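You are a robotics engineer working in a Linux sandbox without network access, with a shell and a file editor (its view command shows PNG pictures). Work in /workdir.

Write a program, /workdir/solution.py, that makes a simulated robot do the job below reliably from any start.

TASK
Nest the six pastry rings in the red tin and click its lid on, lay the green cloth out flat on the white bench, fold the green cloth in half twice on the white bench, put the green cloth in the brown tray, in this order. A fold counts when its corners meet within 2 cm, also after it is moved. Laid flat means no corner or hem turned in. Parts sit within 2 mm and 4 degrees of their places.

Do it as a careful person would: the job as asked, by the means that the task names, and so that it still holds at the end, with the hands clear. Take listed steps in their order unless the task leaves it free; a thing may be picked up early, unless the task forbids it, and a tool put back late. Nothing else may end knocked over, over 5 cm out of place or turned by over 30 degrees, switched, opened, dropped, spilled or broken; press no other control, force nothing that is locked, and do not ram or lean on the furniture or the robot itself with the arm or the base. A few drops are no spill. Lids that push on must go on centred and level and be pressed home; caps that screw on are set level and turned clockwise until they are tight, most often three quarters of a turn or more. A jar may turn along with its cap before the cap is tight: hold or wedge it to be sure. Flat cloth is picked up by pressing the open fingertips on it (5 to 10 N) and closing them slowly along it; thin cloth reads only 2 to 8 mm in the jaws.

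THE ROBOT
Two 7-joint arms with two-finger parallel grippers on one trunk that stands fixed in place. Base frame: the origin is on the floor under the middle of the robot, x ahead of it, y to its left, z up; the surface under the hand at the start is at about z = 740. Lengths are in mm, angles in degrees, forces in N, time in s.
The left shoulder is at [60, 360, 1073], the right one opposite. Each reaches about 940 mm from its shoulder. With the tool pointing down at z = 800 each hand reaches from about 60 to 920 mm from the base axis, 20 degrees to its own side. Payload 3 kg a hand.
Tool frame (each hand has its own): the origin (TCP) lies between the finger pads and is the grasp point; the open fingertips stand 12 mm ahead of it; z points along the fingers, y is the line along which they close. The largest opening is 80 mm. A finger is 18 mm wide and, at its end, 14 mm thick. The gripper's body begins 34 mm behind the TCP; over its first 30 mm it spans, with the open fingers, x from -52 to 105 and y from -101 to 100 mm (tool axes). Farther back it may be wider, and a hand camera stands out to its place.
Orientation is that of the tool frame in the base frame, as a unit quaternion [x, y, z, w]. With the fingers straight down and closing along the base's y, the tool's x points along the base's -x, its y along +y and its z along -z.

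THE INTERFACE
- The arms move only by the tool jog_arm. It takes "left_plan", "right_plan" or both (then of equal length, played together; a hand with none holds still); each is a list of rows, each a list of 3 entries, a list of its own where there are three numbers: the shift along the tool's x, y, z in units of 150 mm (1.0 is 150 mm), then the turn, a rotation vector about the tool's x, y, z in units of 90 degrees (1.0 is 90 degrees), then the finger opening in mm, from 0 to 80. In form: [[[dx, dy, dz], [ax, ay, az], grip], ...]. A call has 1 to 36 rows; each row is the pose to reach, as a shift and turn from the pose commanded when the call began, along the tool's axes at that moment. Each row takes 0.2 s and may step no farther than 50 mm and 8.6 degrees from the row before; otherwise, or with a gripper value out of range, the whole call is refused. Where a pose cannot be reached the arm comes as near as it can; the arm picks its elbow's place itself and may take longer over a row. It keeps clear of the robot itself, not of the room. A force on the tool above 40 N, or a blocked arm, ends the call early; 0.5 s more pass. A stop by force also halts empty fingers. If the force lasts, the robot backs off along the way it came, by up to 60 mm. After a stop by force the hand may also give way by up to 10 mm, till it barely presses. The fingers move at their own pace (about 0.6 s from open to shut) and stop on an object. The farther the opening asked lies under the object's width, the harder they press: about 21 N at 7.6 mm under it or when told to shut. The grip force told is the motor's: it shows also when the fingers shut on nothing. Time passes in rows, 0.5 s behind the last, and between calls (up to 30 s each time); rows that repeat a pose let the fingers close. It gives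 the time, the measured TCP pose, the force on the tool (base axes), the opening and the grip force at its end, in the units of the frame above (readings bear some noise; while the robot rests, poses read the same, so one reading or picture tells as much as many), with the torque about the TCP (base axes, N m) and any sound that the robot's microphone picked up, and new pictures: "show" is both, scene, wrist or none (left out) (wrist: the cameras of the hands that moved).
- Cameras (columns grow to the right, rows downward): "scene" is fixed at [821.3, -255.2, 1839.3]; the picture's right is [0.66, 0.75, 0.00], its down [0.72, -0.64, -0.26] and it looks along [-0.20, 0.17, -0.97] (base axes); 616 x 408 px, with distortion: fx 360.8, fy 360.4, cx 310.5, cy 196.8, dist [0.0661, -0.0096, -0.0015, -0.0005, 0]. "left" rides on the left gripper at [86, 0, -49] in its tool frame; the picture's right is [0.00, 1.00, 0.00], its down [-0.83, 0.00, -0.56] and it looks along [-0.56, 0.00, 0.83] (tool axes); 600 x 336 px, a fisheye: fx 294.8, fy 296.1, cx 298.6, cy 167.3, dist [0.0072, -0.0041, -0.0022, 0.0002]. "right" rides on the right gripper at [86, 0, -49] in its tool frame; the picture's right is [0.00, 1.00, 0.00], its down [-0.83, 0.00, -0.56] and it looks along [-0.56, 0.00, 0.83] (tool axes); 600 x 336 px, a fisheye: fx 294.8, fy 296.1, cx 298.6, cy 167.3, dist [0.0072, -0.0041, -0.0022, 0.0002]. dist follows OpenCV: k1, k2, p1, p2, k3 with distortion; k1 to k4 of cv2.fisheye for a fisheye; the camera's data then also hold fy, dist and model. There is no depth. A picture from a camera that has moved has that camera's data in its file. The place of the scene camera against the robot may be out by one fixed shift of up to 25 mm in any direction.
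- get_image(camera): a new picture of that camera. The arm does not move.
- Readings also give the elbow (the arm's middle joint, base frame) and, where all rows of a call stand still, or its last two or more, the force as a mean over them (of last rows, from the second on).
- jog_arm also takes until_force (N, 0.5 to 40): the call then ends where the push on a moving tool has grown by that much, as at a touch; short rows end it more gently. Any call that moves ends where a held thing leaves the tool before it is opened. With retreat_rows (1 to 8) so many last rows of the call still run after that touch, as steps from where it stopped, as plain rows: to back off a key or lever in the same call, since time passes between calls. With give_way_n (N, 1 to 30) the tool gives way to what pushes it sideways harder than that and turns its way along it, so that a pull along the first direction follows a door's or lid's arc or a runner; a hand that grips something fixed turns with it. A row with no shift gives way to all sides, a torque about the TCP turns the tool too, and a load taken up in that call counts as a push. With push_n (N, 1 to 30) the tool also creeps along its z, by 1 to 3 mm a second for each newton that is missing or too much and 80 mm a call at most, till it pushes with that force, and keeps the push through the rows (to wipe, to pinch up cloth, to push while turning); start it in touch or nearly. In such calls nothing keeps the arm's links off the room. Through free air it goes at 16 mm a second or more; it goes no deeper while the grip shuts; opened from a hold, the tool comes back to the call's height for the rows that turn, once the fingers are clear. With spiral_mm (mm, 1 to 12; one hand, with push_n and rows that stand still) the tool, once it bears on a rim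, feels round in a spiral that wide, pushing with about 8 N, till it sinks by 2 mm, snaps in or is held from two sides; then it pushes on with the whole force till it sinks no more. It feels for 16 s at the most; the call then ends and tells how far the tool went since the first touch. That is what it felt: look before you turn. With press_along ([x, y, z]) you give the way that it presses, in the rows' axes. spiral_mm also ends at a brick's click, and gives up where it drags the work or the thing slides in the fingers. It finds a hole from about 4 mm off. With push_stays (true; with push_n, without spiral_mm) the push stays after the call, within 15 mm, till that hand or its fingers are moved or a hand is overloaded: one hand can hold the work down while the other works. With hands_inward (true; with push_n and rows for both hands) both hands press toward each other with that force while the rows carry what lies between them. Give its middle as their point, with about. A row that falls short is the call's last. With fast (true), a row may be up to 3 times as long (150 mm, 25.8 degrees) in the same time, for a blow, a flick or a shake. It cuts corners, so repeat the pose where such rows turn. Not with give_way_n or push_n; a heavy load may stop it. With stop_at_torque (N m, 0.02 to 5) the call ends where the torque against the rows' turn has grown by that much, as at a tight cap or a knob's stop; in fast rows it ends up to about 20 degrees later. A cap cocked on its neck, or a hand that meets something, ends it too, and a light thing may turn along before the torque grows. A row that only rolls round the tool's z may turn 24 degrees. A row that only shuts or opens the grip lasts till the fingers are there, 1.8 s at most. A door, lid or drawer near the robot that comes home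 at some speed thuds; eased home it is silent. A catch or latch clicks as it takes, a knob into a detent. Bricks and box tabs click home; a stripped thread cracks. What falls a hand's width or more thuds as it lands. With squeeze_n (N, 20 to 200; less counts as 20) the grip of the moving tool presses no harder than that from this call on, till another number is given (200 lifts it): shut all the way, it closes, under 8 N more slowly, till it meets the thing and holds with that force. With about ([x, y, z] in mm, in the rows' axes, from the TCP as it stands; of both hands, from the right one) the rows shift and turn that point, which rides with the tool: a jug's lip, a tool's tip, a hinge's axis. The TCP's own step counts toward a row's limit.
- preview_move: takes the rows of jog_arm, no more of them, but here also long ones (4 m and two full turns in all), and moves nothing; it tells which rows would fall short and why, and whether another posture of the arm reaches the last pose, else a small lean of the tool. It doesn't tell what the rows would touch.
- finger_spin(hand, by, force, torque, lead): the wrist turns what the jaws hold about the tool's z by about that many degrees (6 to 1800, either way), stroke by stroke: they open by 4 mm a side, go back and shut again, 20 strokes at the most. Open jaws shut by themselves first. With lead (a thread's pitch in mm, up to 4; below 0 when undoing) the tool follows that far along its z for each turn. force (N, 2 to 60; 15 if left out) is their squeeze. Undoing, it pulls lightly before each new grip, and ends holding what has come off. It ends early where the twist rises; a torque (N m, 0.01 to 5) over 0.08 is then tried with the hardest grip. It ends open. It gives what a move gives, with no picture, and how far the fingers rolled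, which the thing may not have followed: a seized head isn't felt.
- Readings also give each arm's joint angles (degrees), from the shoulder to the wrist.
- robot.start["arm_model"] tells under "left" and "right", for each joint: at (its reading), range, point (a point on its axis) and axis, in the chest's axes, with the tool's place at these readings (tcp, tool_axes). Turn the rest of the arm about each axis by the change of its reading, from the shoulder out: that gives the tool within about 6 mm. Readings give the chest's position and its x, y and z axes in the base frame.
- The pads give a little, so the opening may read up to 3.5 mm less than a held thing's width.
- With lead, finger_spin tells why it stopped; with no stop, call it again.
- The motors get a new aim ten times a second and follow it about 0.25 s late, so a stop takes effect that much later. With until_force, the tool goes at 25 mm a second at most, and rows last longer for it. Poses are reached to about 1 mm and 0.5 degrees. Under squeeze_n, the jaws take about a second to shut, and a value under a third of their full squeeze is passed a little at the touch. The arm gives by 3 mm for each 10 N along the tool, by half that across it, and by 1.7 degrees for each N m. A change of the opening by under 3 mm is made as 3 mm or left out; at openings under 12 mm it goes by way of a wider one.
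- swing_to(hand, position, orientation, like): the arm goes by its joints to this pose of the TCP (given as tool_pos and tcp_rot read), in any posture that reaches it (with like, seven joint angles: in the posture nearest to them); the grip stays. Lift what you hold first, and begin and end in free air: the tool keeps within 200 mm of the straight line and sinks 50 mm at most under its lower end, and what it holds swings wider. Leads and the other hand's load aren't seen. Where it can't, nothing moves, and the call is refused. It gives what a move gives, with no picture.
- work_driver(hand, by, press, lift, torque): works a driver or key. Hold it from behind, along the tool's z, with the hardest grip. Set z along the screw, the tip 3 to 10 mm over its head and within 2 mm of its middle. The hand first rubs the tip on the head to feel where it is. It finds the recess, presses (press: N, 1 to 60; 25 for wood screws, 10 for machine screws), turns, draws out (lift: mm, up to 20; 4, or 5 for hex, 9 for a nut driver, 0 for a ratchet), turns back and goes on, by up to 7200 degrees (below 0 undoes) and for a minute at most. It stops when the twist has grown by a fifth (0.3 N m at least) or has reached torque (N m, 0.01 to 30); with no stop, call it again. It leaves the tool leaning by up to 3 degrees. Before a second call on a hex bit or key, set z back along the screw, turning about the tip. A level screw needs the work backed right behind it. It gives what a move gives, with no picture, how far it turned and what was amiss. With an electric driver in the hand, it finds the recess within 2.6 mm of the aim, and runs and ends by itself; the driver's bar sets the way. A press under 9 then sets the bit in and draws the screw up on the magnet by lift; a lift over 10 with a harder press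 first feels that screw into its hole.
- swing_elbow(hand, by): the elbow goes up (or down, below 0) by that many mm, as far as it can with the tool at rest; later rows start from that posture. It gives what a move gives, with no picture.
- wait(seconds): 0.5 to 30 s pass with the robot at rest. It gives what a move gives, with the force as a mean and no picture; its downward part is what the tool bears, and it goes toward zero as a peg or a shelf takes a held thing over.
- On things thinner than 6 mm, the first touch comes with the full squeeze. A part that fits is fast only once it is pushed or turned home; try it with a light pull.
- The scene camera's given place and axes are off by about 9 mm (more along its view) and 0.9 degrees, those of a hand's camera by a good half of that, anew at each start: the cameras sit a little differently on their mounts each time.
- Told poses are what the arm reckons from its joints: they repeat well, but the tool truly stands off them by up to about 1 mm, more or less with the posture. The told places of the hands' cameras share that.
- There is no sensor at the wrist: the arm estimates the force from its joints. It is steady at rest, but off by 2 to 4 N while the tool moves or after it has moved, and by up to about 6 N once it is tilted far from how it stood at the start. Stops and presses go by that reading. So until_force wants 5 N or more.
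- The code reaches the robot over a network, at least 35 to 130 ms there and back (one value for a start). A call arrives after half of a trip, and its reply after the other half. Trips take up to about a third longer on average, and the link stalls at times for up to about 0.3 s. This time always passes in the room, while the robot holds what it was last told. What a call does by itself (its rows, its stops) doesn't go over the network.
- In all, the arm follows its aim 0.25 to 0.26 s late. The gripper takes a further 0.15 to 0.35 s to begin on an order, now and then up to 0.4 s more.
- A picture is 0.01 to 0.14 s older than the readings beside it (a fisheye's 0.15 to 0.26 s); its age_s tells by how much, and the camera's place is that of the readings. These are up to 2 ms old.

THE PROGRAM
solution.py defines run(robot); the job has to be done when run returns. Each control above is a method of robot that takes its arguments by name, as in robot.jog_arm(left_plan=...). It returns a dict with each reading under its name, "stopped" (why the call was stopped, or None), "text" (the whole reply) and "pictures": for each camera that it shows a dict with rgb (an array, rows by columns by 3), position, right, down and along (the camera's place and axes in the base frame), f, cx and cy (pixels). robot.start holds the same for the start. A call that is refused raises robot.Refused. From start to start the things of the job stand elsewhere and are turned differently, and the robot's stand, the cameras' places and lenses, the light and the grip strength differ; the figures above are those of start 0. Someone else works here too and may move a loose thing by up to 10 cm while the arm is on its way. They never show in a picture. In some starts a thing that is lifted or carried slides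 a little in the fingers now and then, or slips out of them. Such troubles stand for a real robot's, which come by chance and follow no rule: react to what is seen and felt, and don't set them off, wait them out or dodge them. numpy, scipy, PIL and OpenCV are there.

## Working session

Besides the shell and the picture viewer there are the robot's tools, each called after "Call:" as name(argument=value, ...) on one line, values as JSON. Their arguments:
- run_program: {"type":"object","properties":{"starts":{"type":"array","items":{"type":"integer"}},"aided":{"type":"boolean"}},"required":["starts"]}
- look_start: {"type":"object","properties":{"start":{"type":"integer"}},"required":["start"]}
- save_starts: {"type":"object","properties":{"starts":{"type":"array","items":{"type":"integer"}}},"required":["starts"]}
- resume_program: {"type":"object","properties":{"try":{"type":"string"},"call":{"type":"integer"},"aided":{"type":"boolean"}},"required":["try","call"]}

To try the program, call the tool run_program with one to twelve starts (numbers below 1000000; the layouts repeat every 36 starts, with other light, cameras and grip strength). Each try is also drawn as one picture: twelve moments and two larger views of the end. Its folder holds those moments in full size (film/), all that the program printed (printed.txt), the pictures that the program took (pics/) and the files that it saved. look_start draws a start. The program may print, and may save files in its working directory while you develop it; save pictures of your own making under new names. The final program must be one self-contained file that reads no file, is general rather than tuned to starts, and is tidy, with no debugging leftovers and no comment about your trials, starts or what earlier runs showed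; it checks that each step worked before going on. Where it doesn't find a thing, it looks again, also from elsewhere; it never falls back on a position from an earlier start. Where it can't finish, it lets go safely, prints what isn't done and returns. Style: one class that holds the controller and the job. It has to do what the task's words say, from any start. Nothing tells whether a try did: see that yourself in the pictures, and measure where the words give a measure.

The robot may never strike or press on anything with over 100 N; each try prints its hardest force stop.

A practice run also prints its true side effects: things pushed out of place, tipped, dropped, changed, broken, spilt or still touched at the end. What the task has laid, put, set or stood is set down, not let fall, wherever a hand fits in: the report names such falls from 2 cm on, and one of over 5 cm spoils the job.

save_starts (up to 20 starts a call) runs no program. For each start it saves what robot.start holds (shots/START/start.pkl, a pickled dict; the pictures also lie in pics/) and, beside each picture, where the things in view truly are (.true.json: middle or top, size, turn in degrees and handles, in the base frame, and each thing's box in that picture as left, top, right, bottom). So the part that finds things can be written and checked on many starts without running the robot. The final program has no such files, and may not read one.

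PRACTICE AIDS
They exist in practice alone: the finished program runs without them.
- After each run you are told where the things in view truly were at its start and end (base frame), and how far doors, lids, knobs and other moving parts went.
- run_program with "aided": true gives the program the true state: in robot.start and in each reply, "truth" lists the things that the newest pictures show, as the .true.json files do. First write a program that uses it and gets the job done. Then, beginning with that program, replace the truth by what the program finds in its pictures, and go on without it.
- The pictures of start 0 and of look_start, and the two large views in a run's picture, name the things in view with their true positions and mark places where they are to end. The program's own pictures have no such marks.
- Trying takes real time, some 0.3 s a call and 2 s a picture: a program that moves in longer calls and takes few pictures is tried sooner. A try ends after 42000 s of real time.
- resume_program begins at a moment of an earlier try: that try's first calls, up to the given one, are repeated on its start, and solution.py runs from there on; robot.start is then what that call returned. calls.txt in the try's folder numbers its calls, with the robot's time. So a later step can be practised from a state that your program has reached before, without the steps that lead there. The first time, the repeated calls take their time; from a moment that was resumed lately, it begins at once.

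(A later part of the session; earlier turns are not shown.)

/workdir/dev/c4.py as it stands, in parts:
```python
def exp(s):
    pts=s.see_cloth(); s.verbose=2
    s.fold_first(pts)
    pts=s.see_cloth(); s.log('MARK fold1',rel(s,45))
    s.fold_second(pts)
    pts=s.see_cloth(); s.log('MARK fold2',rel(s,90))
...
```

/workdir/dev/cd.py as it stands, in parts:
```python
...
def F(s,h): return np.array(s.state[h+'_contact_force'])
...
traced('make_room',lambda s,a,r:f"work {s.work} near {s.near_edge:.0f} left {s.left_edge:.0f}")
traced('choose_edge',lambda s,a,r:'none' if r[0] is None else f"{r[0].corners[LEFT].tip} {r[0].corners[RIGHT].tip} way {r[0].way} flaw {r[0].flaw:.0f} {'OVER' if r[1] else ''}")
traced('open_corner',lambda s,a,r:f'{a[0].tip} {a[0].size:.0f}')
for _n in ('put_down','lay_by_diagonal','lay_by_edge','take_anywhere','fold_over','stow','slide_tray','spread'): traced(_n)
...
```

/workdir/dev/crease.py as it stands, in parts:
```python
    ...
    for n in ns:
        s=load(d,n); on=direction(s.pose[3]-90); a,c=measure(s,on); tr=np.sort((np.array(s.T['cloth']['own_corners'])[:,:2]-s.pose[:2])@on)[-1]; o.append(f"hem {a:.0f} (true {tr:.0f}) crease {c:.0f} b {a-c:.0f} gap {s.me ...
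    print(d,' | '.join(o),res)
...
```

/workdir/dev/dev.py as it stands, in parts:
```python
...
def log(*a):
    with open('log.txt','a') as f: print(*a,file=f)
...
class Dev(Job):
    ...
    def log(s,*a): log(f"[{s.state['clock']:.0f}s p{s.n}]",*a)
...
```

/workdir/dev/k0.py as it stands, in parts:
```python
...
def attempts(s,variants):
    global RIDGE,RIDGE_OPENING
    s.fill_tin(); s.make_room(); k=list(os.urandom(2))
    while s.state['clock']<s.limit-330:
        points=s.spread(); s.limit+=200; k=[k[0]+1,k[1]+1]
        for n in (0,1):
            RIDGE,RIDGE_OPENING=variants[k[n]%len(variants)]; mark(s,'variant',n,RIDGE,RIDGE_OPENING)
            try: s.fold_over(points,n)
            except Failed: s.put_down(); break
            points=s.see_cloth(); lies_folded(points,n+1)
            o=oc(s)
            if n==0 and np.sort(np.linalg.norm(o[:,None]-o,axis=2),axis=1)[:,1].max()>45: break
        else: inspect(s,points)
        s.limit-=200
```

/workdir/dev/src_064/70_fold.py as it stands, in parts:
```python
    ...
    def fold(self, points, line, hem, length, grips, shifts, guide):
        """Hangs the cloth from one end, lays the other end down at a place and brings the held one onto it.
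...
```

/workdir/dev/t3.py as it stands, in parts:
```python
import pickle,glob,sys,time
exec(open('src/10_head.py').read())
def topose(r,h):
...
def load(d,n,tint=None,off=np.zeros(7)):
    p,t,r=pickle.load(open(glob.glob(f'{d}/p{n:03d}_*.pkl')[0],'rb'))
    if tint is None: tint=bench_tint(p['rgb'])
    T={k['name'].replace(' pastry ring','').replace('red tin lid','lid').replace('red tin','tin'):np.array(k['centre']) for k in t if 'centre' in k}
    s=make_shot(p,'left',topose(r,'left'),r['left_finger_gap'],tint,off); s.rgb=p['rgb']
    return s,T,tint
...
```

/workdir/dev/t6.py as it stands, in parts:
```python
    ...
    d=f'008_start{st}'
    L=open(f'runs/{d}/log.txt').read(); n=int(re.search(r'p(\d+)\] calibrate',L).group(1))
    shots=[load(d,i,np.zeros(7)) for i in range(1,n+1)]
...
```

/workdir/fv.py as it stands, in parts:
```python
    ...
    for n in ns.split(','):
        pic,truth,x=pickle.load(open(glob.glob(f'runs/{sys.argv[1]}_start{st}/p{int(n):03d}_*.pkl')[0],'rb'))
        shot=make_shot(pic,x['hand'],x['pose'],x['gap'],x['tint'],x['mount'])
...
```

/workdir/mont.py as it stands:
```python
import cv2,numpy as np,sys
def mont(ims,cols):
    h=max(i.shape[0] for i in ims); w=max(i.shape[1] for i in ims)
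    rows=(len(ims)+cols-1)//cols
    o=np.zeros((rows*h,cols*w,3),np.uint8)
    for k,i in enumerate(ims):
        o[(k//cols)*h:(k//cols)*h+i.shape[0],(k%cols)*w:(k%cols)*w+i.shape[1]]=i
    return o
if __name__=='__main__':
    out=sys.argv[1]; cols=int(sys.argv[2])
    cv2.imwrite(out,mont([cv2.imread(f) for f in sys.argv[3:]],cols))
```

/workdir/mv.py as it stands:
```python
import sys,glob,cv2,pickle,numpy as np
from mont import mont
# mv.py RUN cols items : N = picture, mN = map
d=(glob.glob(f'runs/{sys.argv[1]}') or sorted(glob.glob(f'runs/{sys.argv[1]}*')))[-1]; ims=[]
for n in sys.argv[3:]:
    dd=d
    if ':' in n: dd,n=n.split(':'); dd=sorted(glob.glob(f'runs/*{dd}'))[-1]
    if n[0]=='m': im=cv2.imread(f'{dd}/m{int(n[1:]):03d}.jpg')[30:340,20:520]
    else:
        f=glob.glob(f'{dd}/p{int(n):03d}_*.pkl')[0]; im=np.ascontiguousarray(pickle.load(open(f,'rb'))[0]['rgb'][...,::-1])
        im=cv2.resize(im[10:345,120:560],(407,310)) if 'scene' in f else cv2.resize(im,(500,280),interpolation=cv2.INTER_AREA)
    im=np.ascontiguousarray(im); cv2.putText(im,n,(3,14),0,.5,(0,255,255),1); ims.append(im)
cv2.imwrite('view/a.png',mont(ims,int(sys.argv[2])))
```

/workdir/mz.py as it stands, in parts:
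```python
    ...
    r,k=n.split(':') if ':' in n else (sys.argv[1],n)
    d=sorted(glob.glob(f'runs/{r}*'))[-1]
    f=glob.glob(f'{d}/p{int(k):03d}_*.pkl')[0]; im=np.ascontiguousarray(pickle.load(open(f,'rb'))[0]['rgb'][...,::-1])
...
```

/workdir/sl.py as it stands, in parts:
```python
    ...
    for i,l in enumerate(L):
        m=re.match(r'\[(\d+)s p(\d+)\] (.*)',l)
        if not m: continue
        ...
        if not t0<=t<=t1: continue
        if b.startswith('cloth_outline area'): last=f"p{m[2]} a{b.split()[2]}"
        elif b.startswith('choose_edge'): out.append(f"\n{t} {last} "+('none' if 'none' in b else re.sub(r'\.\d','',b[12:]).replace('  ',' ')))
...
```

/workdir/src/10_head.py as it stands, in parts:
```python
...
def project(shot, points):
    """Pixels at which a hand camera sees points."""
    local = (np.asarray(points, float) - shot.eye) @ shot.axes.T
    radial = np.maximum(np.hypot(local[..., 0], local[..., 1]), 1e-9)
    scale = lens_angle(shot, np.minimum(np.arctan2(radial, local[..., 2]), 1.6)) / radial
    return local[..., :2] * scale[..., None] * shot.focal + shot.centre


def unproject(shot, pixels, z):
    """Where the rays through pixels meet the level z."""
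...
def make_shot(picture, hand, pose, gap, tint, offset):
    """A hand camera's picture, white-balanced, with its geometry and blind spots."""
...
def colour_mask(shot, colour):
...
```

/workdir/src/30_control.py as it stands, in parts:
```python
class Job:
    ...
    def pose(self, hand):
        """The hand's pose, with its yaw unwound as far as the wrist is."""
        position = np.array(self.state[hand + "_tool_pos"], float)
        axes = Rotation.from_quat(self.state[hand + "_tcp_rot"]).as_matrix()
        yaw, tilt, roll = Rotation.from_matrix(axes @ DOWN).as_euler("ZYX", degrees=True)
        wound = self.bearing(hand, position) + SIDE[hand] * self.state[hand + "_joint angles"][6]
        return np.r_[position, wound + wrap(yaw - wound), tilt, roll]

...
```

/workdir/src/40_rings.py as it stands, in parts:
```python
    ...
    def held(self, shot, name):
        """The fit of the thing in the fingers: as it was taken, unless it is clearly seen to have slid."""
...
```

View /workdir/view/a.png

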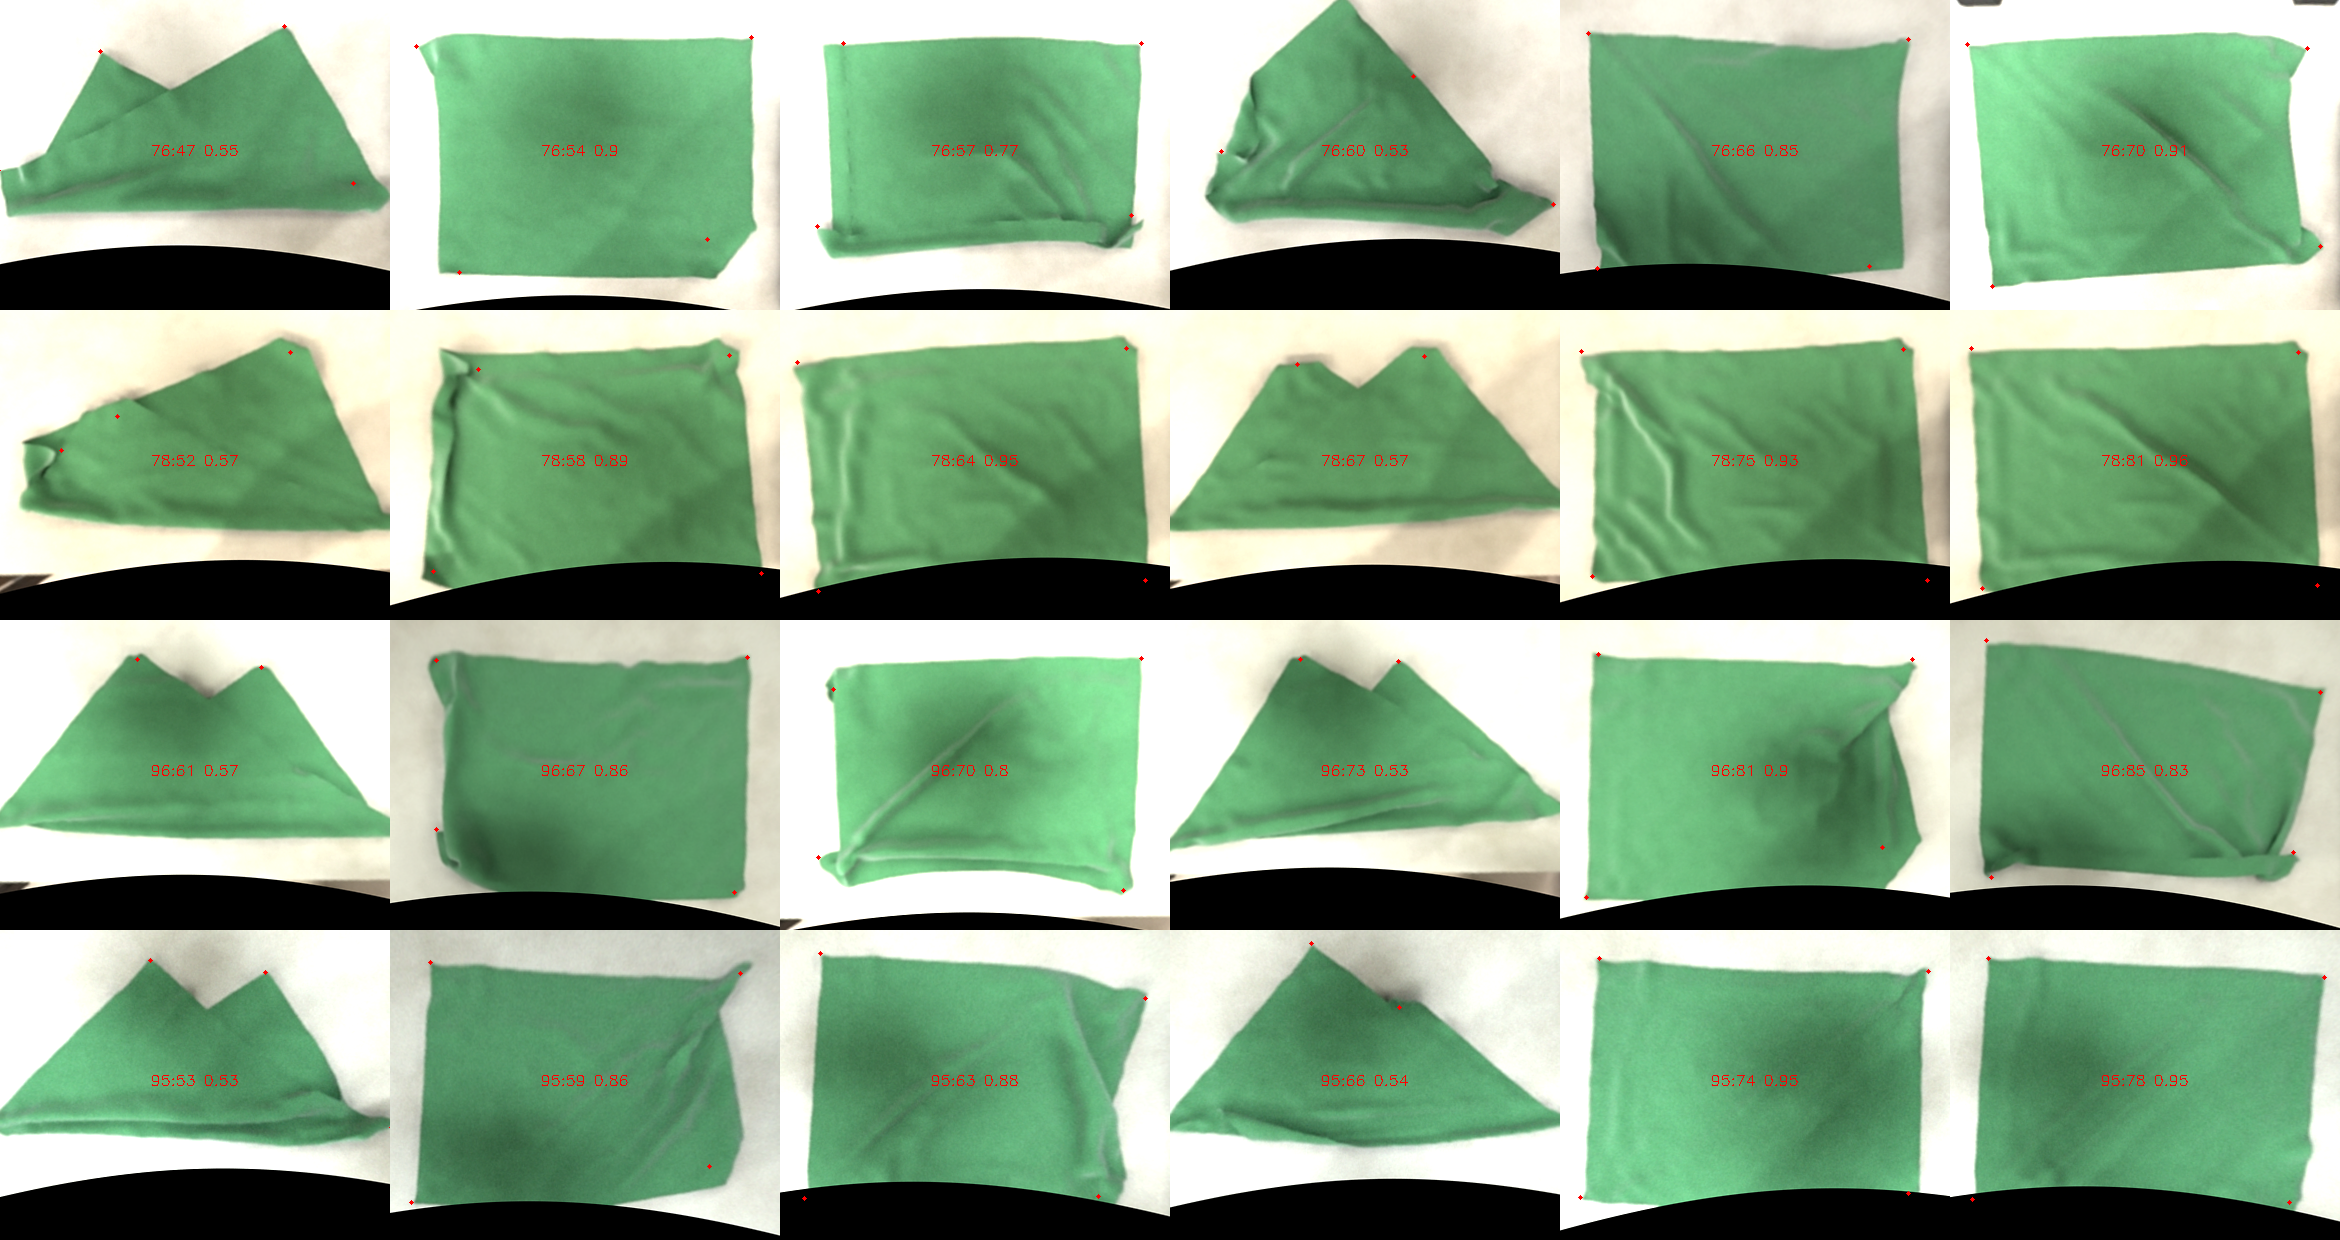

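```bash
cd /workdir; cat > sq.py <<'E'
import sys,re,glob
# sq.py RUN.. : one line per spread: D=diagonal lay, F/N=lay by far/near edge (o=over) with span>area
for r in sys.argv[1:]:
  for d in sorted(glob.glob(f'runs/{r}*')):
    out=[]; act=''; span=''; pend=False; t0=0
    for l in open(d+'/log.txt'):
        m=re.match(r'\[(\d+)s p(\d+)\] (.*)',l)
        if not m: continue
        t,b=int(m[1]),m[3]
        if b.startswith('make_room'): t0=t
        if b.startswith('cloth_outline area'): a=b.split()[2]; p=m[2]
        elif b.startswith(('choose_edge','MARK flat')):
            if pend: out[-1]+=f'>{a}(p{p})'; pend=False
            if b.startswith('MARK'): out.append(f'FLAT {t-t0}s\n      ')
            else: act='D' if 'none' in b else ('F' if 'way 1' in b else 'N')+('o' if 'OVER' in b else '')
        elif b.startswith('stretch') and 'FAILED' not in b: span=b.split()[1]
        elif b.startswith('lay_by_'):
            out.append(('D' if 'diag' in b else act)+('x' if 'FAILED' in b else span)); pend=True
        elif b.startswith('open_corner') and out: out[-1]+='i'
        elif b.startswith(('fold_over','fold_first','fold_second','MARK probed')): t0=t
    print(d[5:].replace('_start',':'),' '.join(out).strip())
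E
python3 sq.py 103 107
```

```text
103:3 D523>97(p49) F405>168(p55) FLAT 216s
103:36 D565>99(p54) F402>149(p59) N381i>167(p63) FLAT 317s
       D514>92(p70) F431>142(p75) N430i>167(p79) No432i>149(p83) F431>171(p86) FLAT 455s
       D540
103:38 D563>98(p58) F430>159(p63) N431>164(p66) FLAT 260s
103:43 D563>88(p54) D565>87(p59) F371>149(p65) N431i>170(p70) F432>167(p74) FLAT 466s
       N432>166(p83) FLAT 77s
       D564>95(p92) F412i>159(p100) Fo408>139(p103) D528
103:44 D514>106(p55) D565>96(p61) F401>152(p67) N433>169(p71) FLAT 514s
103:45 D490>80(p56) F432>123(p62) N381>152(p66) F349>147(p70) D516>96(p73) F432>171(p79) FLAT 618s
       D504>89(p88) F357>130(p94) N298>137(p97) D564
103:49 D530>99(p59) F411i>155(p67) N430>167(p71) FLAT 318s
       D565>96(p82) F408i>163(p90) Fo431>140(p93) F431i>164(p99) N431>163(p102) FLAT 478s
103:52 D565>104(p53) F430i>169(p61) FLAT 221s
103:55 
103:57 D540>89(p64) D562>92(p69) F386>159(p75) N432>167(p78) FLAT 388s
       N432i>169(p86) No433i>149(p90) N432>169(p93) FLAT 247s
       FLAT 12s
       D484
103:65 D565>97(p52) F414>165(p58) N432>171(p61) FLAT 295s
       D565>98(p95) F396i>163(p102) Fo432>144(p105) F431>172(p109) FLAT 425s
       FLAT 13s
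103:68 D564>97(p55) F431>164(p61) N417>165(p65) F432>169(p69) FLAT 338s
107:106 D502>95(p52) D565>90(p57) F410i>159(p63) Fo432>141(p66) F432i>170(p70) FLAT 514s
       D564>108(p110) F413>170(p115) FLAT 242s
107:72 D506>104(p53) D456>108(p61) F432>173(p67) FLAT 510s
       D564>96(p77) F400>145(p83) N336>146(p86) D492>92(p89) F393>157(p95) N432
107:76 D499>97(p47) F402ii>158(p54) Fo413>136(p57) D505>94(p60) F409>151(p66) N380i>159(p70) D566>100(p73) F414i>166(p81) N432>169(p85) FLAT 946s
107:77 D502>95(p50) D566>99(p55) F398>163(p61) N431>170(p65) FLAT 394s
       Dx D565>88(p94) F387>151(p100) N369>164(p104) FLAT 586s
107:78 D513>100(p52) F346>157(p58) N397i>166(p64) D565>98(p67) F411iii>163(p75) N431i>168(p81) No433>139(p85) N432>168(p89) F432>154(p93) N430>170(p97) FLAT 973s
107:79 D565>97(p61) F417>165(p67) N431>170(p71) FLAT 250s
107:84 D497>84(p57) F413>133(p63) N367>161(p67) D564>98(p70) F414i>154(p77) N431i>169(p83) FLAT 571s
       F298>129(p94) N400i>158(p100) D565>97(p104) F431
107:87 D565>98(p56) F431i>160(p64) Fo432>146(p68) F432>171(p72) FLAT 353s
       FLAT 15s
       F376>151(p90) N391>150(p94) D566>96(p97) Fx D563>88(p103) F409ii>153(p111) Fo398>138(p114) D499
107:90 D545>95(p57) F413>167(p63) FLAT 239s
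       D564>97(p103) F430>166(p109) FLAT 213s
107:92 D564>89(p61) F401i>159(p69) N432i>167(p75) FLAT 351s
       D490>96(p116) F432>137(p122) N431>169(p125) FLAT 320s
107:95 D565>91(p53) F384>150(p59) N380>154(p63) D533>93(p66) F432i>165(p74) N408>167(p78) F432>169(p82) FLAT 619s
107:96 D565>98(p61) F406>151(p67) N351>140(p70) D564>91(p73) F395ii>157(p81) Fo408>144(p85) D565>97(p88) F431i>167(p96) N431i>171(p102) FLAT 946s
```

```bash
cd /workdir; grep -A14 "728s p97\]   ends" runs/107_start79/log.txt | cut -c1-150; grep -n -E " (7[2-6][0-9])\.[0-9]" runs/107_start79/calls.txt | head -40 | cut -c1-110; python3 mv.py 107_start79 3 95 96 97 98 99 2>&1 | tail -1; ls runs/107_start79/film
```

```text
[728s p97]   ends [420.8  98.5] [ 400.  -151.1] gaps 4.6 3.8 L[430,100,8] T[-4,-18,-1] t[89,-18,14] l[113,-18,3] all 117 top 54
[738s p97] touch left z 757.7 Fz 3 right z 758.4 Fz 4
[746s p98]   ironed L[420,123,8] T[-11,-15,-2] t[15,-29,36] l[40,-36,38] all 68 top 46
[752s p98] touch left z 757.1 Fz 3 right z 755.1 Fz 2
[760s p99]   ironed L[413,31,-683] T[52,87,-51] t[-8,108,-56] l[-68,31,-37] all 133 top -662
[760s p99] fold_over 
[760s p100] MARK fold2 L[416,34,-689] T[49,85,-45] t[-11,105,-50] l[-73,35,-34] all 132 top -662
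[774s p101] cloth_outline none
[776s p102] cloth_outline none
[778s p103] cloth_outline none
[781s p104] cloth_outline none
[783s p105] cloth_outline none
[787s p106] cloth_outline none
[789s p107] cloth_outline none
[789s p107] FAILED the cloth is not found
414:414 721.8 s jog_arm
415:415 725.6 s jog_arm
416:416 725.6 s get_image
417:417 725.8 s get_image
418:418 727.5 s jog_arm
419:419 727.6 s get_image
420:420 727.7 s get_image
421:421 729.1 s jog_arm
422:422 730.9 s jog_arm
423:423 732.1 s jog_arm
424:424 733.4 s jog_arm
425:425 734.6 s jog_arm
426:426 736.1 s jog_arm
427:427 737.9 s jog_arm
428:428 745.1 s jog_arm
429:429 746.0 s jog_arm
430:430 746.1 s get_image
431:431 747.8 s jog_arm
432:432 748.9 s jog_arm
433:433 750.4 s jog_arm
434:434 752.2 s jog_arm
435:435 759.0 s jog_arm
436:436 760.0 s jog_arm
437:437 760.0 s get_image
438:438 760.1 s get_image
439:439 761.6 s jog_arm
440:440 764.9 s jog_arm
441:441 769.7 s swing_to
00_0s.png
01_58s.png
02_94s.png
03_154s.png
04_241s.png
05_336s.png
06_493s.png
07_610s.png
08_645s.png
09_702s.png
10_728s.png
11_789s.png
```

View /workdir/view/a.png

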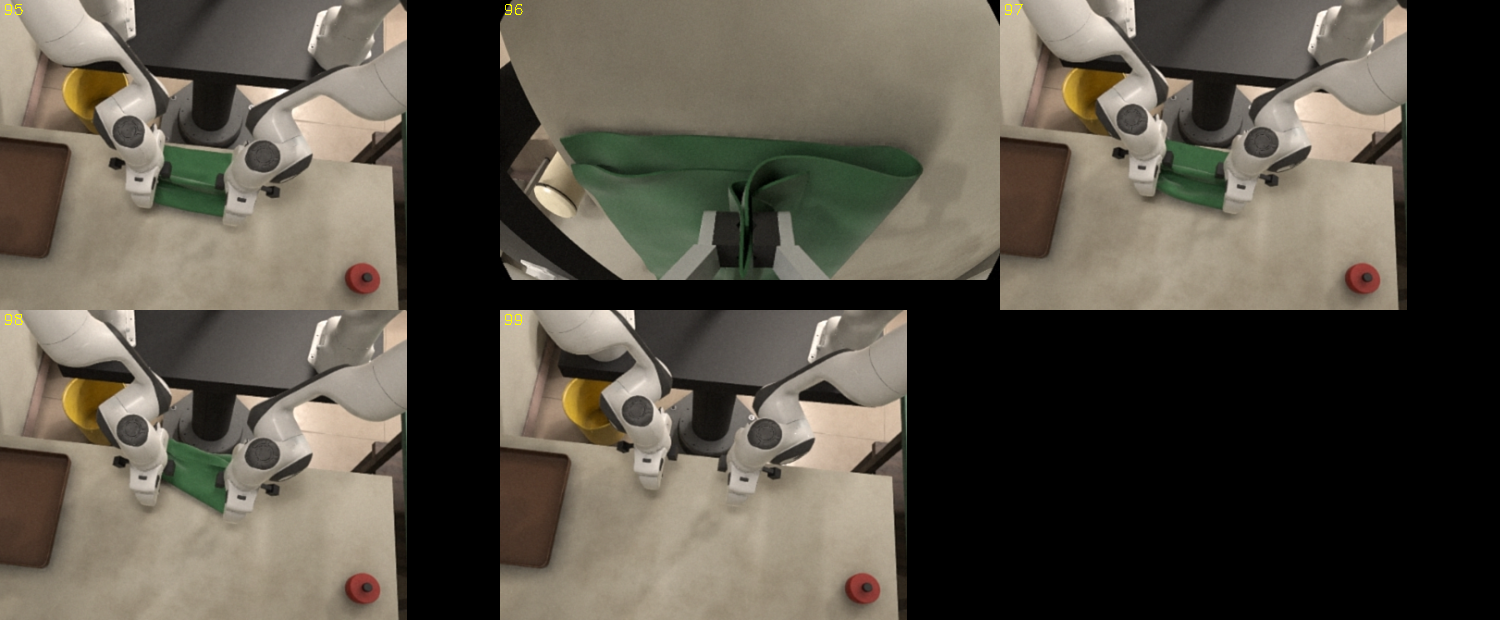

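```bash
cd /workdir; for s in 106 76 78 79 90 92 95; do echo "== $s"; awk '/MARK variant/{print} /  ends/{e=$0} /touch left.*right/{t=$0} /ironed/{if(e){sub(/ends.*gaps/,"held",e);print e;e=""}; sub(/.*touch left z/,"",t); gsub(/ Fz -?[0-9]+|right z /,"",t); print $0, "|", t}' runs/107_start$s/log.txt | sed -E 's/^\[[0-9]+s (p[0-9]+)\] +/\1 /; s/MARK //'; done
```

```text
== 106
p71 variant 0 48.0 64.0
p84 held 3.0 3.5 L[492,39,9] T-L[-4,-124,1] l[839,48,7] t-l[1,-111,1] nn 124 top 39
p85 ironed L[491,39,9] T-L[-2,-58,-2] l[840,50,6] t-l[-5,-60,3] nn 60 top 18 |  756.1 756.9
p86 ironed L[490,35,10] T-L[1,-5,0] l[842,50,5] t-l[-8,-8,7] nn 13 top 15 |  756.2 756.9
p89 variant 1 48.0 64.0
p96 held 4.3 11.2 L[485,32,11] T[-2,-6,-1] t[84,1,3] l[97,8,0] all 100 top 42
p97 ironed L[484,40,9] T[-5,-9,-4] t[33,-9,23] l[49,-7,19] all 59 top 33 |  759.4 758.4
p98 ironed L[486,43,5] T[-5,-11,-2] t[-18,-7,-2] l[-9,-5,2] all 19 top 19 |  759.7 758.9
p116 variant 0 35.0 50.0
== 76
p86 variant 0 52.5 74.0
p99 held 3.3 4.4 L[396,72,14] T-L[-14,-119,13] l[742,88,8] t-l[-6,-128,-1] nn 128 top 45
p100 ironed L[395,76,11] T-L[2,-59,28] l[743,87,7] t-l[-12,-69,12] nn 71 top 39 |  756.5 755.7
p101 ironed L[391,75,5] T-L[0,-5,4] l[747,85,6] t-l[-14,-11,7] nn 19 top 13 |  756.7 755.7
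p104 variant 1 52.5 74.0
p111 held 4.4 4.1 L[386,73,6] T[-2,-7,3] t[103,-5,6] l[129,0,6] all 131 top 51
p112 ironed L[386,74,4] T[-4,-8,4] t[23,-14,23] l[58,-3,12] all 63 top 37 |  759.2 758.5
p113 ironed L[387,75,4] T[-4,-8,2] t[-4,-12,2] l[4,7,12] all 23 top 23 |  758.7 757.4
== 78
p98 variant 0 35.0 50.0
p111 held 2.2 2.5 L[415,202,1] T-L[-7,-102,29] l[754,148,12] t-l[-7,-81,-1] nn 106 top 38
p112 ironed L[418,213,2] T-L[-6,-27,-1] l[758,144,12] t-l[-7,-8,-2] nn 28 top 17 |  755.9 756.1
p113 ironed L[418,209,2] T-L[-7,-27,-1] l[759,143,12] t-l[-6,-9,0] nn 28 top 17 |  756.5 756.2
p116 variant 1 52.5 74.0
p123 held 3.6 3.6 L[418,205,1] T[-7,-28,0] t[96,-42,17] l[108,-33,14] all 116 top 54
p124 ironed L[422,203,2] T[-10,-27,-1] t[-15,-20,1] l[28,-25,38] all 57 top 40 |  758.2 760.0
p125 ironed L[424,203,1] T[-10,-27,0] t[-15,-20,1] l[-11,-5,4] all 29 top 17 |  756.9 758.0
== 79
p72 variant 0 52.5 74.0
p85 held 2.9 3.2 L[429,99,11] T-L[-8,-124,5] l[775,79,2] t-l[-3,-124,13] nn 125 top 53
p86 ironed L[430,100,10] T-L[-2,-18,-3] l[778,77,1] t-l[-16,-7,5] nn 18 top 16 |  755.9 756.0
p87 ironed L[428,99,7] T-L[-4,-18,0] l[781,77,1] t-l[-14,-6,6] nn 18 top 16 |  756.1 756.1
p90 variant 1 52.5 74.0
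p97 held 4.6 3.8 L[430,100,8] T[-4,-18,-1] t[89,-18,14] l[113,-18,3] all 117 top 54
p98 ironed L[420,123,8] T[-11,-15,-2] t[15,-29,36] l[40,-36,38] all 68 top 46 |  757.7 758.4
p99 ironed L[413,31,-683] T[52,87,-51] t[-8,108,-56] l[-68,31,-37] all 133 top -662 |  757.1 755.1
== 90
p64 variant 0 52.5 74.0
p77 held 3.4 10.5 L[428,87,7] T-L[-16,-123,17] l[768,86,2] t-l[-5,-146,5] nn 146 top 51
p78 ironed L[426,91,7] T-L[4,-53,57] l[774,87,1] t-l[-14,-90,5] nn 91 top 64 |  756.0 756.4
p79 ironed L[425,89,6] T-L[-14,-17,-5] l[775,86,1] t-l[-14,-5,6] nn 23 top 16 |  756.2 756.0
p82 variant 1 35.0 50.0
p89 held 3.4 3.4 L[428,87,6] T[-14,-17,-5] t[54,-8,26] l[76,-1,1] all 92 top 42
p90 ironed L[428,88,3] T[-17,-15,-2] t[-16,-6,3] l[0,-4,23] all 32 top 26 |  758.5 757.5
p91 ironed L[431,87,3] T[-17,-15,-2] t[-16,-6,3] l[-14,1,16] all 24 top 22 |  758.4 757.4
p110 variant 0 48.0 64.0
p123 held 3.1 8.4 L[446,106,6] T-L[-1,-124,4] l[791,95,1] t-l[-2,-125,3] nn 125 top 41
p124 ironed L[444,105,6] T-L[10,-13,7] l[793,98,1] t-l[-7,-20,23] nn 31 top 24 |  756.0 755.9
p125 ironed L[443,102,6] T-L[5,-11,1] l[795,100,1] t-l[-5,-8,18] nn 20 top 19 |  756.1 756.2
p128 variant 1 52.5 74.0
p135 held 4.3 3.7 L[448,101,6] T[4,-11,1] t[111,-5,11] l[109,2,13] all 112 top 52
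p136 ironed L[449,103,4] T[1,-15,5] t[2,-7,0] l[64,-6,7] all 65 top 34 |  758.7 757.7
p137 ironed L[449,100,3] T[1,-14,4] t[2,-3,1] l[13,-2,16] all 21 top 20 |  758.6 758.2
== 92
p76 variant 0 52.5 74.0
p89 held 2.7 2.7 L[413,92,1] T-L[-9,-133,16] l[748,61,1] t-l[5,-127,3] nn 134 top 54
p90 ironed L[414,92,1] T-L[4,-83,20] l[752,58,1] t-l[5,-72,3] nn 85 top 21 |  754.4 755.3
p91 ironed L[413,91,1] T-L[8,-14,5] l[755,56,1] t-l[6,9,6] nn 17 top 15 |  754.8 755.1
p94 variant 1 52.5 74.0
p101 held 4.3 4.2 L[408,91,1] T[7,-14,6] t[117,-8,14] l[124,-34,8] all 129 top 55
p102 ironed L[404,91,1] T[2,-14,4] t[2,2,5] l[50,-12,7] all 52 top 37 |  758.1 758.0
p103 ironed L[383,86,1] T[1,-15,5] t[-1,2,7] l[27,-26,55] all 67 top 56 |  756.9 757.2
p126 variant 0 48.0 64.0
p139 held 3.4 2.9 L[398,86,1] T-L[-4,-110,7] l[733,91,1] t-l[13,-110,3] nn 111 top 39
p140 ironed L[400,89,1] T-L[-2,-64,11] l[735,91,1] t-l[-6,-43,25] nn 65 top 26 |  757.2 755.5
p141 ironed L[395,85,1] T-L[3,-5,2] l[735,88,1] t-l[3,13,10] nn 17 top 16 |  757.2 755.6
p144 variant 1 48.0 64.0
p151 held 10.6 10.2 L[400,84,1] T[1,-6,2] t[94,7,14] l[102,-9,7] all 103 top 43
p152 ironed L[403,87,1] T[-4,-9,2] t[3,2,9] l[32,-10,20] all 40 top 28 |  759.7 757.6
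p153 ironed L[406,87,1] T[-4,-9,2] t[2,2,5] l[25,-9,19] all 34 top 20 |  759.5 757.6
== 95
p83 variant 0 52.5 74.0
p96 held 2.9 2.9 L[456,76,8] T-L[-10,-126,1] l[797,59,19] t-l[4,-116,-5] nn 126 top 51
p97 ironed L[455,73,8] T-L[-4,-33,12] l[799,65,17] t-l[-8,-7,-3] nn 35 top 20 |  756.1 756.4
p98 ironed L[453,71,6] T-L[-3,-33,12] l[805,66,10] t-l[-10,-8,-1] nn 35 top 18 |  756.1 756.1
p101 variant 1 52.5 74.0
p108 held 3.9 3.9 L[462,66,6] T[-6,-36,12] t[96,-16,9] l[108,-9,4] all 117 top 52
p109 ironed L[479,90,6] T[-15,-30,12] t[1,-18,30] l[14,-30,43] all 54 top 49 |  757.6 758.5
p110 ironed L[464,97,7] T[-20,-23,6] t[-14,-7,12] l[12,-29,32] all 45 top 40 |  757.5 757.3
```

```bash
cd /workdir; cat > fr.py <<'E'
import sys,re,glob,numpy as np
np.set_printoptions(precision=0,suppress=True,sign='+',formatter={'float':lambda v:f'{v:+3.0f}'})
def nums(s): return np.array([float(v) for v in re.findall(r'-?\d+\.?\d*',s)])
def cs(l):
    g=lambda k:nums(re.search(r'(?<![-\w])'+k+r'\[(.*?)\]',l)[1])
    L=g('L')
    if 'T-L' in l: lo=g('l'); return dict(L=L,T=L+g('T-L'),l=lo,t=lo+g('t-l'))
    return dict(L=L,T=L+g('T'),t=L+g('t'),l=L+g('l'))
for n in '01':
 for d in sorted(sum((glob.glob(f'runs/{r}*') for r in sys.argv[1:]),[])):
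  for blk in open(d+'/log.txt').read().split('] plan ')[1:]:
    if blk[0]!=n: continue
    m=re.search(r'MARK fold.*|fold_over FAILED',blk)
    if not m or 'FAIL' in m[0]: continue
    blk=blk[:m.end()]; E=[(nums(a).reshape(2,2),cs(b)) for a,b in re.findall(r'  ends (.*) gaps (.*)',blk)]; F=cs(m[0])
    P=re.findall(r'pinch left \[(.*?)\].*?gap ([\d.]+) right \[(.*?)\].*gap ([\d.]+)',blk)[-1]; held=np.array([nums(P[0])[:2],nums(P[2])[:2]])
    tk,c0=E[0]; b,c1=E[-1]
    if n=='0':
        T0=np.array([c0['T'],c0['t']]); B0=np.array([c0['L'],c0['l']]); B=np.array([c1['L'],c1['l']]); B2=np.array([F['L'],F['l']]); T2=np.array([F['T'],F['t']])
        print(d[-3:],'seen-true taken x',(tk-T0[:,:2])[:,0],'y',(tk-T0[:,:2])[:,1],'z',T0[:,2],'flap',(held-T0[:,:2])[:,1],'base x',(b-B[:,:2])[:,0],'y',(b-B[:,:2])[:,1],'len',np.linalg.norm((B0-T0)[:,:2],axis=1)-490,'skew',np.array([T0[0,1]-T0[1,1],B[0,1]-B[1,1]]),'drag',(B2-B)[:,1],'=> x',(T2-B2)[:,0],'y',(T2-B2)[:,1])
    else:
        print(d[-3:],'seen-l',tk[0]-c0['l'][:2],'seen-t',tk[0]-c0['t'][:2],'held-l',held[0]-c0['l'][:2],'flaps',(tk-held)[:,0],'base-L',b[0]-c1['L'][:2],'drag',(F['L']-c1['L'])[:2],'=> T',F['T']-F['L'],'t',F['t']-F['L'],'l',F['l']-F['L'])
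E
python3 fr.py 106 107
```

```text
t27 seen-true taken x [ -1  +2] y [ -3  -2] z [+10  +3] flap [+72 +77] base x [ +0  +2] y [ +4  -1] len [ -3  -2] skew [ +6  +4] drag [ +0  -1] => x [ +2  -9] y [-11  -2]
106 seen-true taken x [ -3 +11] y [ +3  -6] z [ +1 +16] flap [+79 +71] base x [ -4  +1] y [ -0  +1] len [ +0 -14] skew [-23  -9] drag [ -4  +2] => x [ +1  -8] y [ -5  -8]
t76 seen-true taken x [ +1  +2] y [ -2  -1] z [ +1  +2] flap [+82 +86] base x [ -2  +2] y [ +7  -6] len [-12  +2] skew [ +8 -16] drag [ +3  -3] => x [ +0 -14] y [ -5 -11]
t78 seen-true taken x [-16  +3] y [-16  -0] z [+13  +8] flap [+37 +56] base x [ -4  +5] y [ -5  +9] len [-18  -7] skew [+47 +54] drag [ +7  -5] => x [ -7  -6] y [-27  -9]
t79 seen-true taken x [ -6  +2] y [ -5  +1] z [+10  +3] flap [+76 +87] base x [ -8  +0] y [ -2  -1] len [ -8  +2] skew [+16 +20] drag [ +0  -2] => x [ -4 -14] y [-18  -6]
t90 seen-true taken x [ -1  -1] y [ -5  +0] z [+15  +5] flap [+79 +88] base x [ -4  -3] y [ -1  -3] len [ -3 -12] skew [+10  +1] drag [ +2  +0] => x [-14 -14] y [-17  -5]
t90 seen-true taken x [ -1  -4] y [ +3  -1] z [ +1  +6] flap [+78 +76] base x [ -2  +3] y [ -2  +5] len [ +0 -15] skew [-14 +11] drag [ -4  +5] => x [ +5  -5] y [-11  -8]
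t92 seen-true taken x [ +4  +1] y [ +0  +4] z [ +5 +15] flap [+86 +90] base x [ -0 +15] y [ -5 +11] len [ -8 -17] skew [+22 +31] drag [ -1  -5] => x [ +8  +6] y [-14  +9]
t92 seen-true taken x [ +0  +2] y [ -2  +2] z [ +6  +6] flap [+74 +77] base x [ -5  +8] y [ +4 +16] len [-12 -12] skew [-16  -5] drag [ -1  -3] => x [ +3  +3] y [ -5 +13]
t95 seen-true taken x [ -2  +2] y [-10  -1] z [ +1  +4] flap [+76 +85] base x [ -6  +3] y [ -7  +5] len [-14  -6] skew [+14 +17] drag [ -5  +7] => x [ -3 -10] y [-33  -8]
t27 seen-l [ +3  -0] seen-t [+12  +2] held-l [-72 -21] flaps [+75 +75] base-L [ -3  +7] drag [ +3  -2] => T [ -5 -13  +0] t [+16  +7  -1] l [+17  +5 +12]
106 seen-l [ -0  +5] seen-t [ +8 +13] held-l [-74 -23] flaps [+74 +76] base-L [-13  +8] drag [ +1 +11] => T [ -5 -11  -2] t [-18  -7  -2] l [ -9  -5  +2]
t76 seen-l [ -1  +3] seen-t [+13 +14] held-l [-85 -24] flaps [+84 +86] base-L [ -3  +3] drag [ +1  +2] => T [ -4  -8  +2] t [ -4 -12  +2] l [ +4  +7 +12]
t78 seen-l [ +9  +9] seen-t [+15 +18] held-l [-78  -1] flaps [+87 +80] base-L [ -5  +1] drag [ +6  -2] => T [-10 -27  +0] t [-15 -20  +1] l [-11  -5  +4]
t79 seen-l [ -0  +0] seen-t [+14  +6] held-l [-86 -20] flaps [+86 +85] base-L [ -9  -2] drag [-14 -66] => T [+49 +85 -45] t [-11 +105 -50] l [-73 +35 -34]
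t90 seen-l [ -3  +2] seen-t [+11  +7] held-l [-58 -23] flaps [+55 +55] base-L [-11  +1] drag [ +3  +0] => T [-17 -15  -2] t [-16  -6  +3] l [-14  +1 +16]
t90 seen-l [ +2  +5] seen-t [ +7 +13] held-l [-84 -19] flaps [+86 +85] base-L [ -0  +3] drag [ +1  -1] => T [ +1 -14  +4] t [ +2  -3  +1] l [+13  -2 +16]
t92 seen-l [+14 +17] seen-t [ +8  +8] held-l [-73  -1] flaps [+87 +82] base-L [ +7  +4] drag [-25  -5] => T [ +1 -15  +4] t [ -1  +2  +6] l [+27 -26 +54]
t92 seen-l [+14 +14] seen-t [+11  +1] held-l [-60 -13] flaps [+74 +75] base-L [ -2  +3] drag [ +6  +3] => T [ -4  -9  +2] t [ +2  +2  +5] l [+25  -9 +19]
t95 seen-l [ -1  +4] seen-t [ +9 +12] held-l [-86 -22] flaps [+85 +86] base-L [ -5  -0] drag [ +2 +31] => T [-19 -23  +6] t [-14  -7 +11] l [+12 -30 +35]
```

```bash
cd /workdir; cat > kv.py <<'E'
import sys,glob,cv2,pickle,numpy as np
from mont import mont
# kv.py RUN cols S:N[/i],.. : rectified 110 mm crops round true corners (all in view, or corner i)
exec(open('src/10_head.py').read())
ims=[]
for it in sys.argv[3:]:
    st,ns=it.split(':')
    for n in ns.split(','):
        n,_,sel=n.partition('/')
        pic,truth,x=pickle.load(open(glob.glob(f'runs/{sys.argv[1]}_start{st}/p{int(n):03d}_*.pkl')[0],'rb'))
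        shot=make_shot(pic,x['hand'],x['pose'],x['gap'],x['tint'],x['mount'])
        o=np.array([t for t in truth if 'cloth' in t['name']][0]['own_corners'],float)
        for i in (range(4) if sel=='a' else [int(sel)] if sel else [int(np.argmin(np.linalg.norm(o[:,:2]-shot.pose[:2],axis=1)))]):
            m=o[i]; k=.6; r,cc=np.indices((190,190)); xy=np.dstack([m[0]-(r-95)*k,m[1]-(cc-95)*k,np.full(r.shape,743.)])
            px=project(shot,xy).astype(np.float32); im=cv2.remap(np.ascontiguousarray(pic['rgb'][...,::-1]),px,None,cv2.INTER_CUBIC)
            k_=cv2.remap(colour_mask(shot,'cloth'),px,None,0)>.5; g=im.astype(np.float32); im=np.clip(g*150/np.median(g[k_][:,1] if k_.any() else g),0,255).astype(np.uint8)
            for q in unproject(shot,project(shot,o),743.): cv2.circle(im,(int(95-(q[1]-m[1])/k),int(95-(q[0]-m[0])/k)),2,(0,0,255),-1)
            cv2.putText(im,f"{st}:{n}/{i} z{m[2]-740:.0f}",(3,14),0,.45,(255,0,0),1); ims.append(im)
cv2.imwrite('view/a.png',mont(ims,int(sys.argv[2])))
E
python3 kv.py 107 8 92:75/a,125/a 78:97/a 95:82/a 92:95,145 78:99,100 95:84,85 106:72,73; grep -h -B1 -A1 "MARK flat" runs/107_start{92,78,95}/log.txt | grep MARK | cut -c1-140
```

```text
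[737s p76] MARK flat own [[417,249,741],[755,218,741],[758,-255,755],[409,-233,745]] nn 350 all 609 open 0.96 top 756
[737s p76] MARK variant 0 52.5 74.0
[1284s p126] MARK flat own [[379,229,741],[716,244,741],[763,-232,746],[414,-248,746]] nn 349 all 600 open 0.96 top 754
[1284s p126] MARK variant 0 48.0 64.0
[1286s p98] MARK flat own [[423,266,742],[769,229,751],[740,-253,748],[415,-206,753]] nn 348 all 608 open 0.97 top 753
[1286s p98] MARK variant 0 35.0 50.0
[911s p83] MARK flat own [[792,-237,744],[442,-223,741],[439,253,748],[781,247,759]] nn 350 all 604 open 0.98 top 759
[911s p83] MARK variant 0 52.5 74.0Traceback (most recent call last):
  File "/workdir/kv.py", line 11, in <module>
    shot=make_shot(pic,x['hand'],x['pose'],x['gap'],x['tint'],x['mount'])
                       ~^^^^^^^^
KeyError: 'hand'
```

View /workdir/view/a.png

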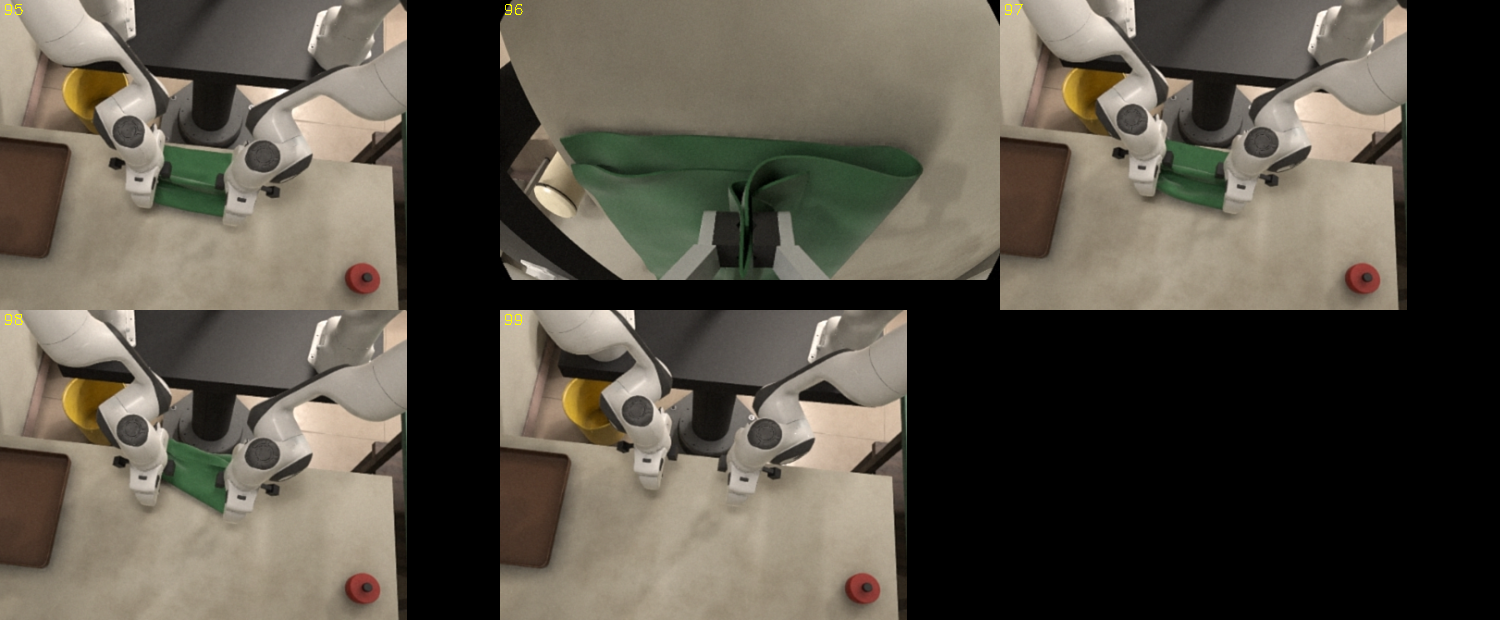

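```bash
cd /workdir; sed -i "s/^        shot=make_shot/        if not x: print('scene',st,n); continue\n        shot=make_shot/" kv.py; python3 kv.py 107 8 92:75/a,125/a 78:97/a 95:82/a 92:95,145 78:100,101 95:85,86 106:73,74 && echo ok
```

```text
ok
```

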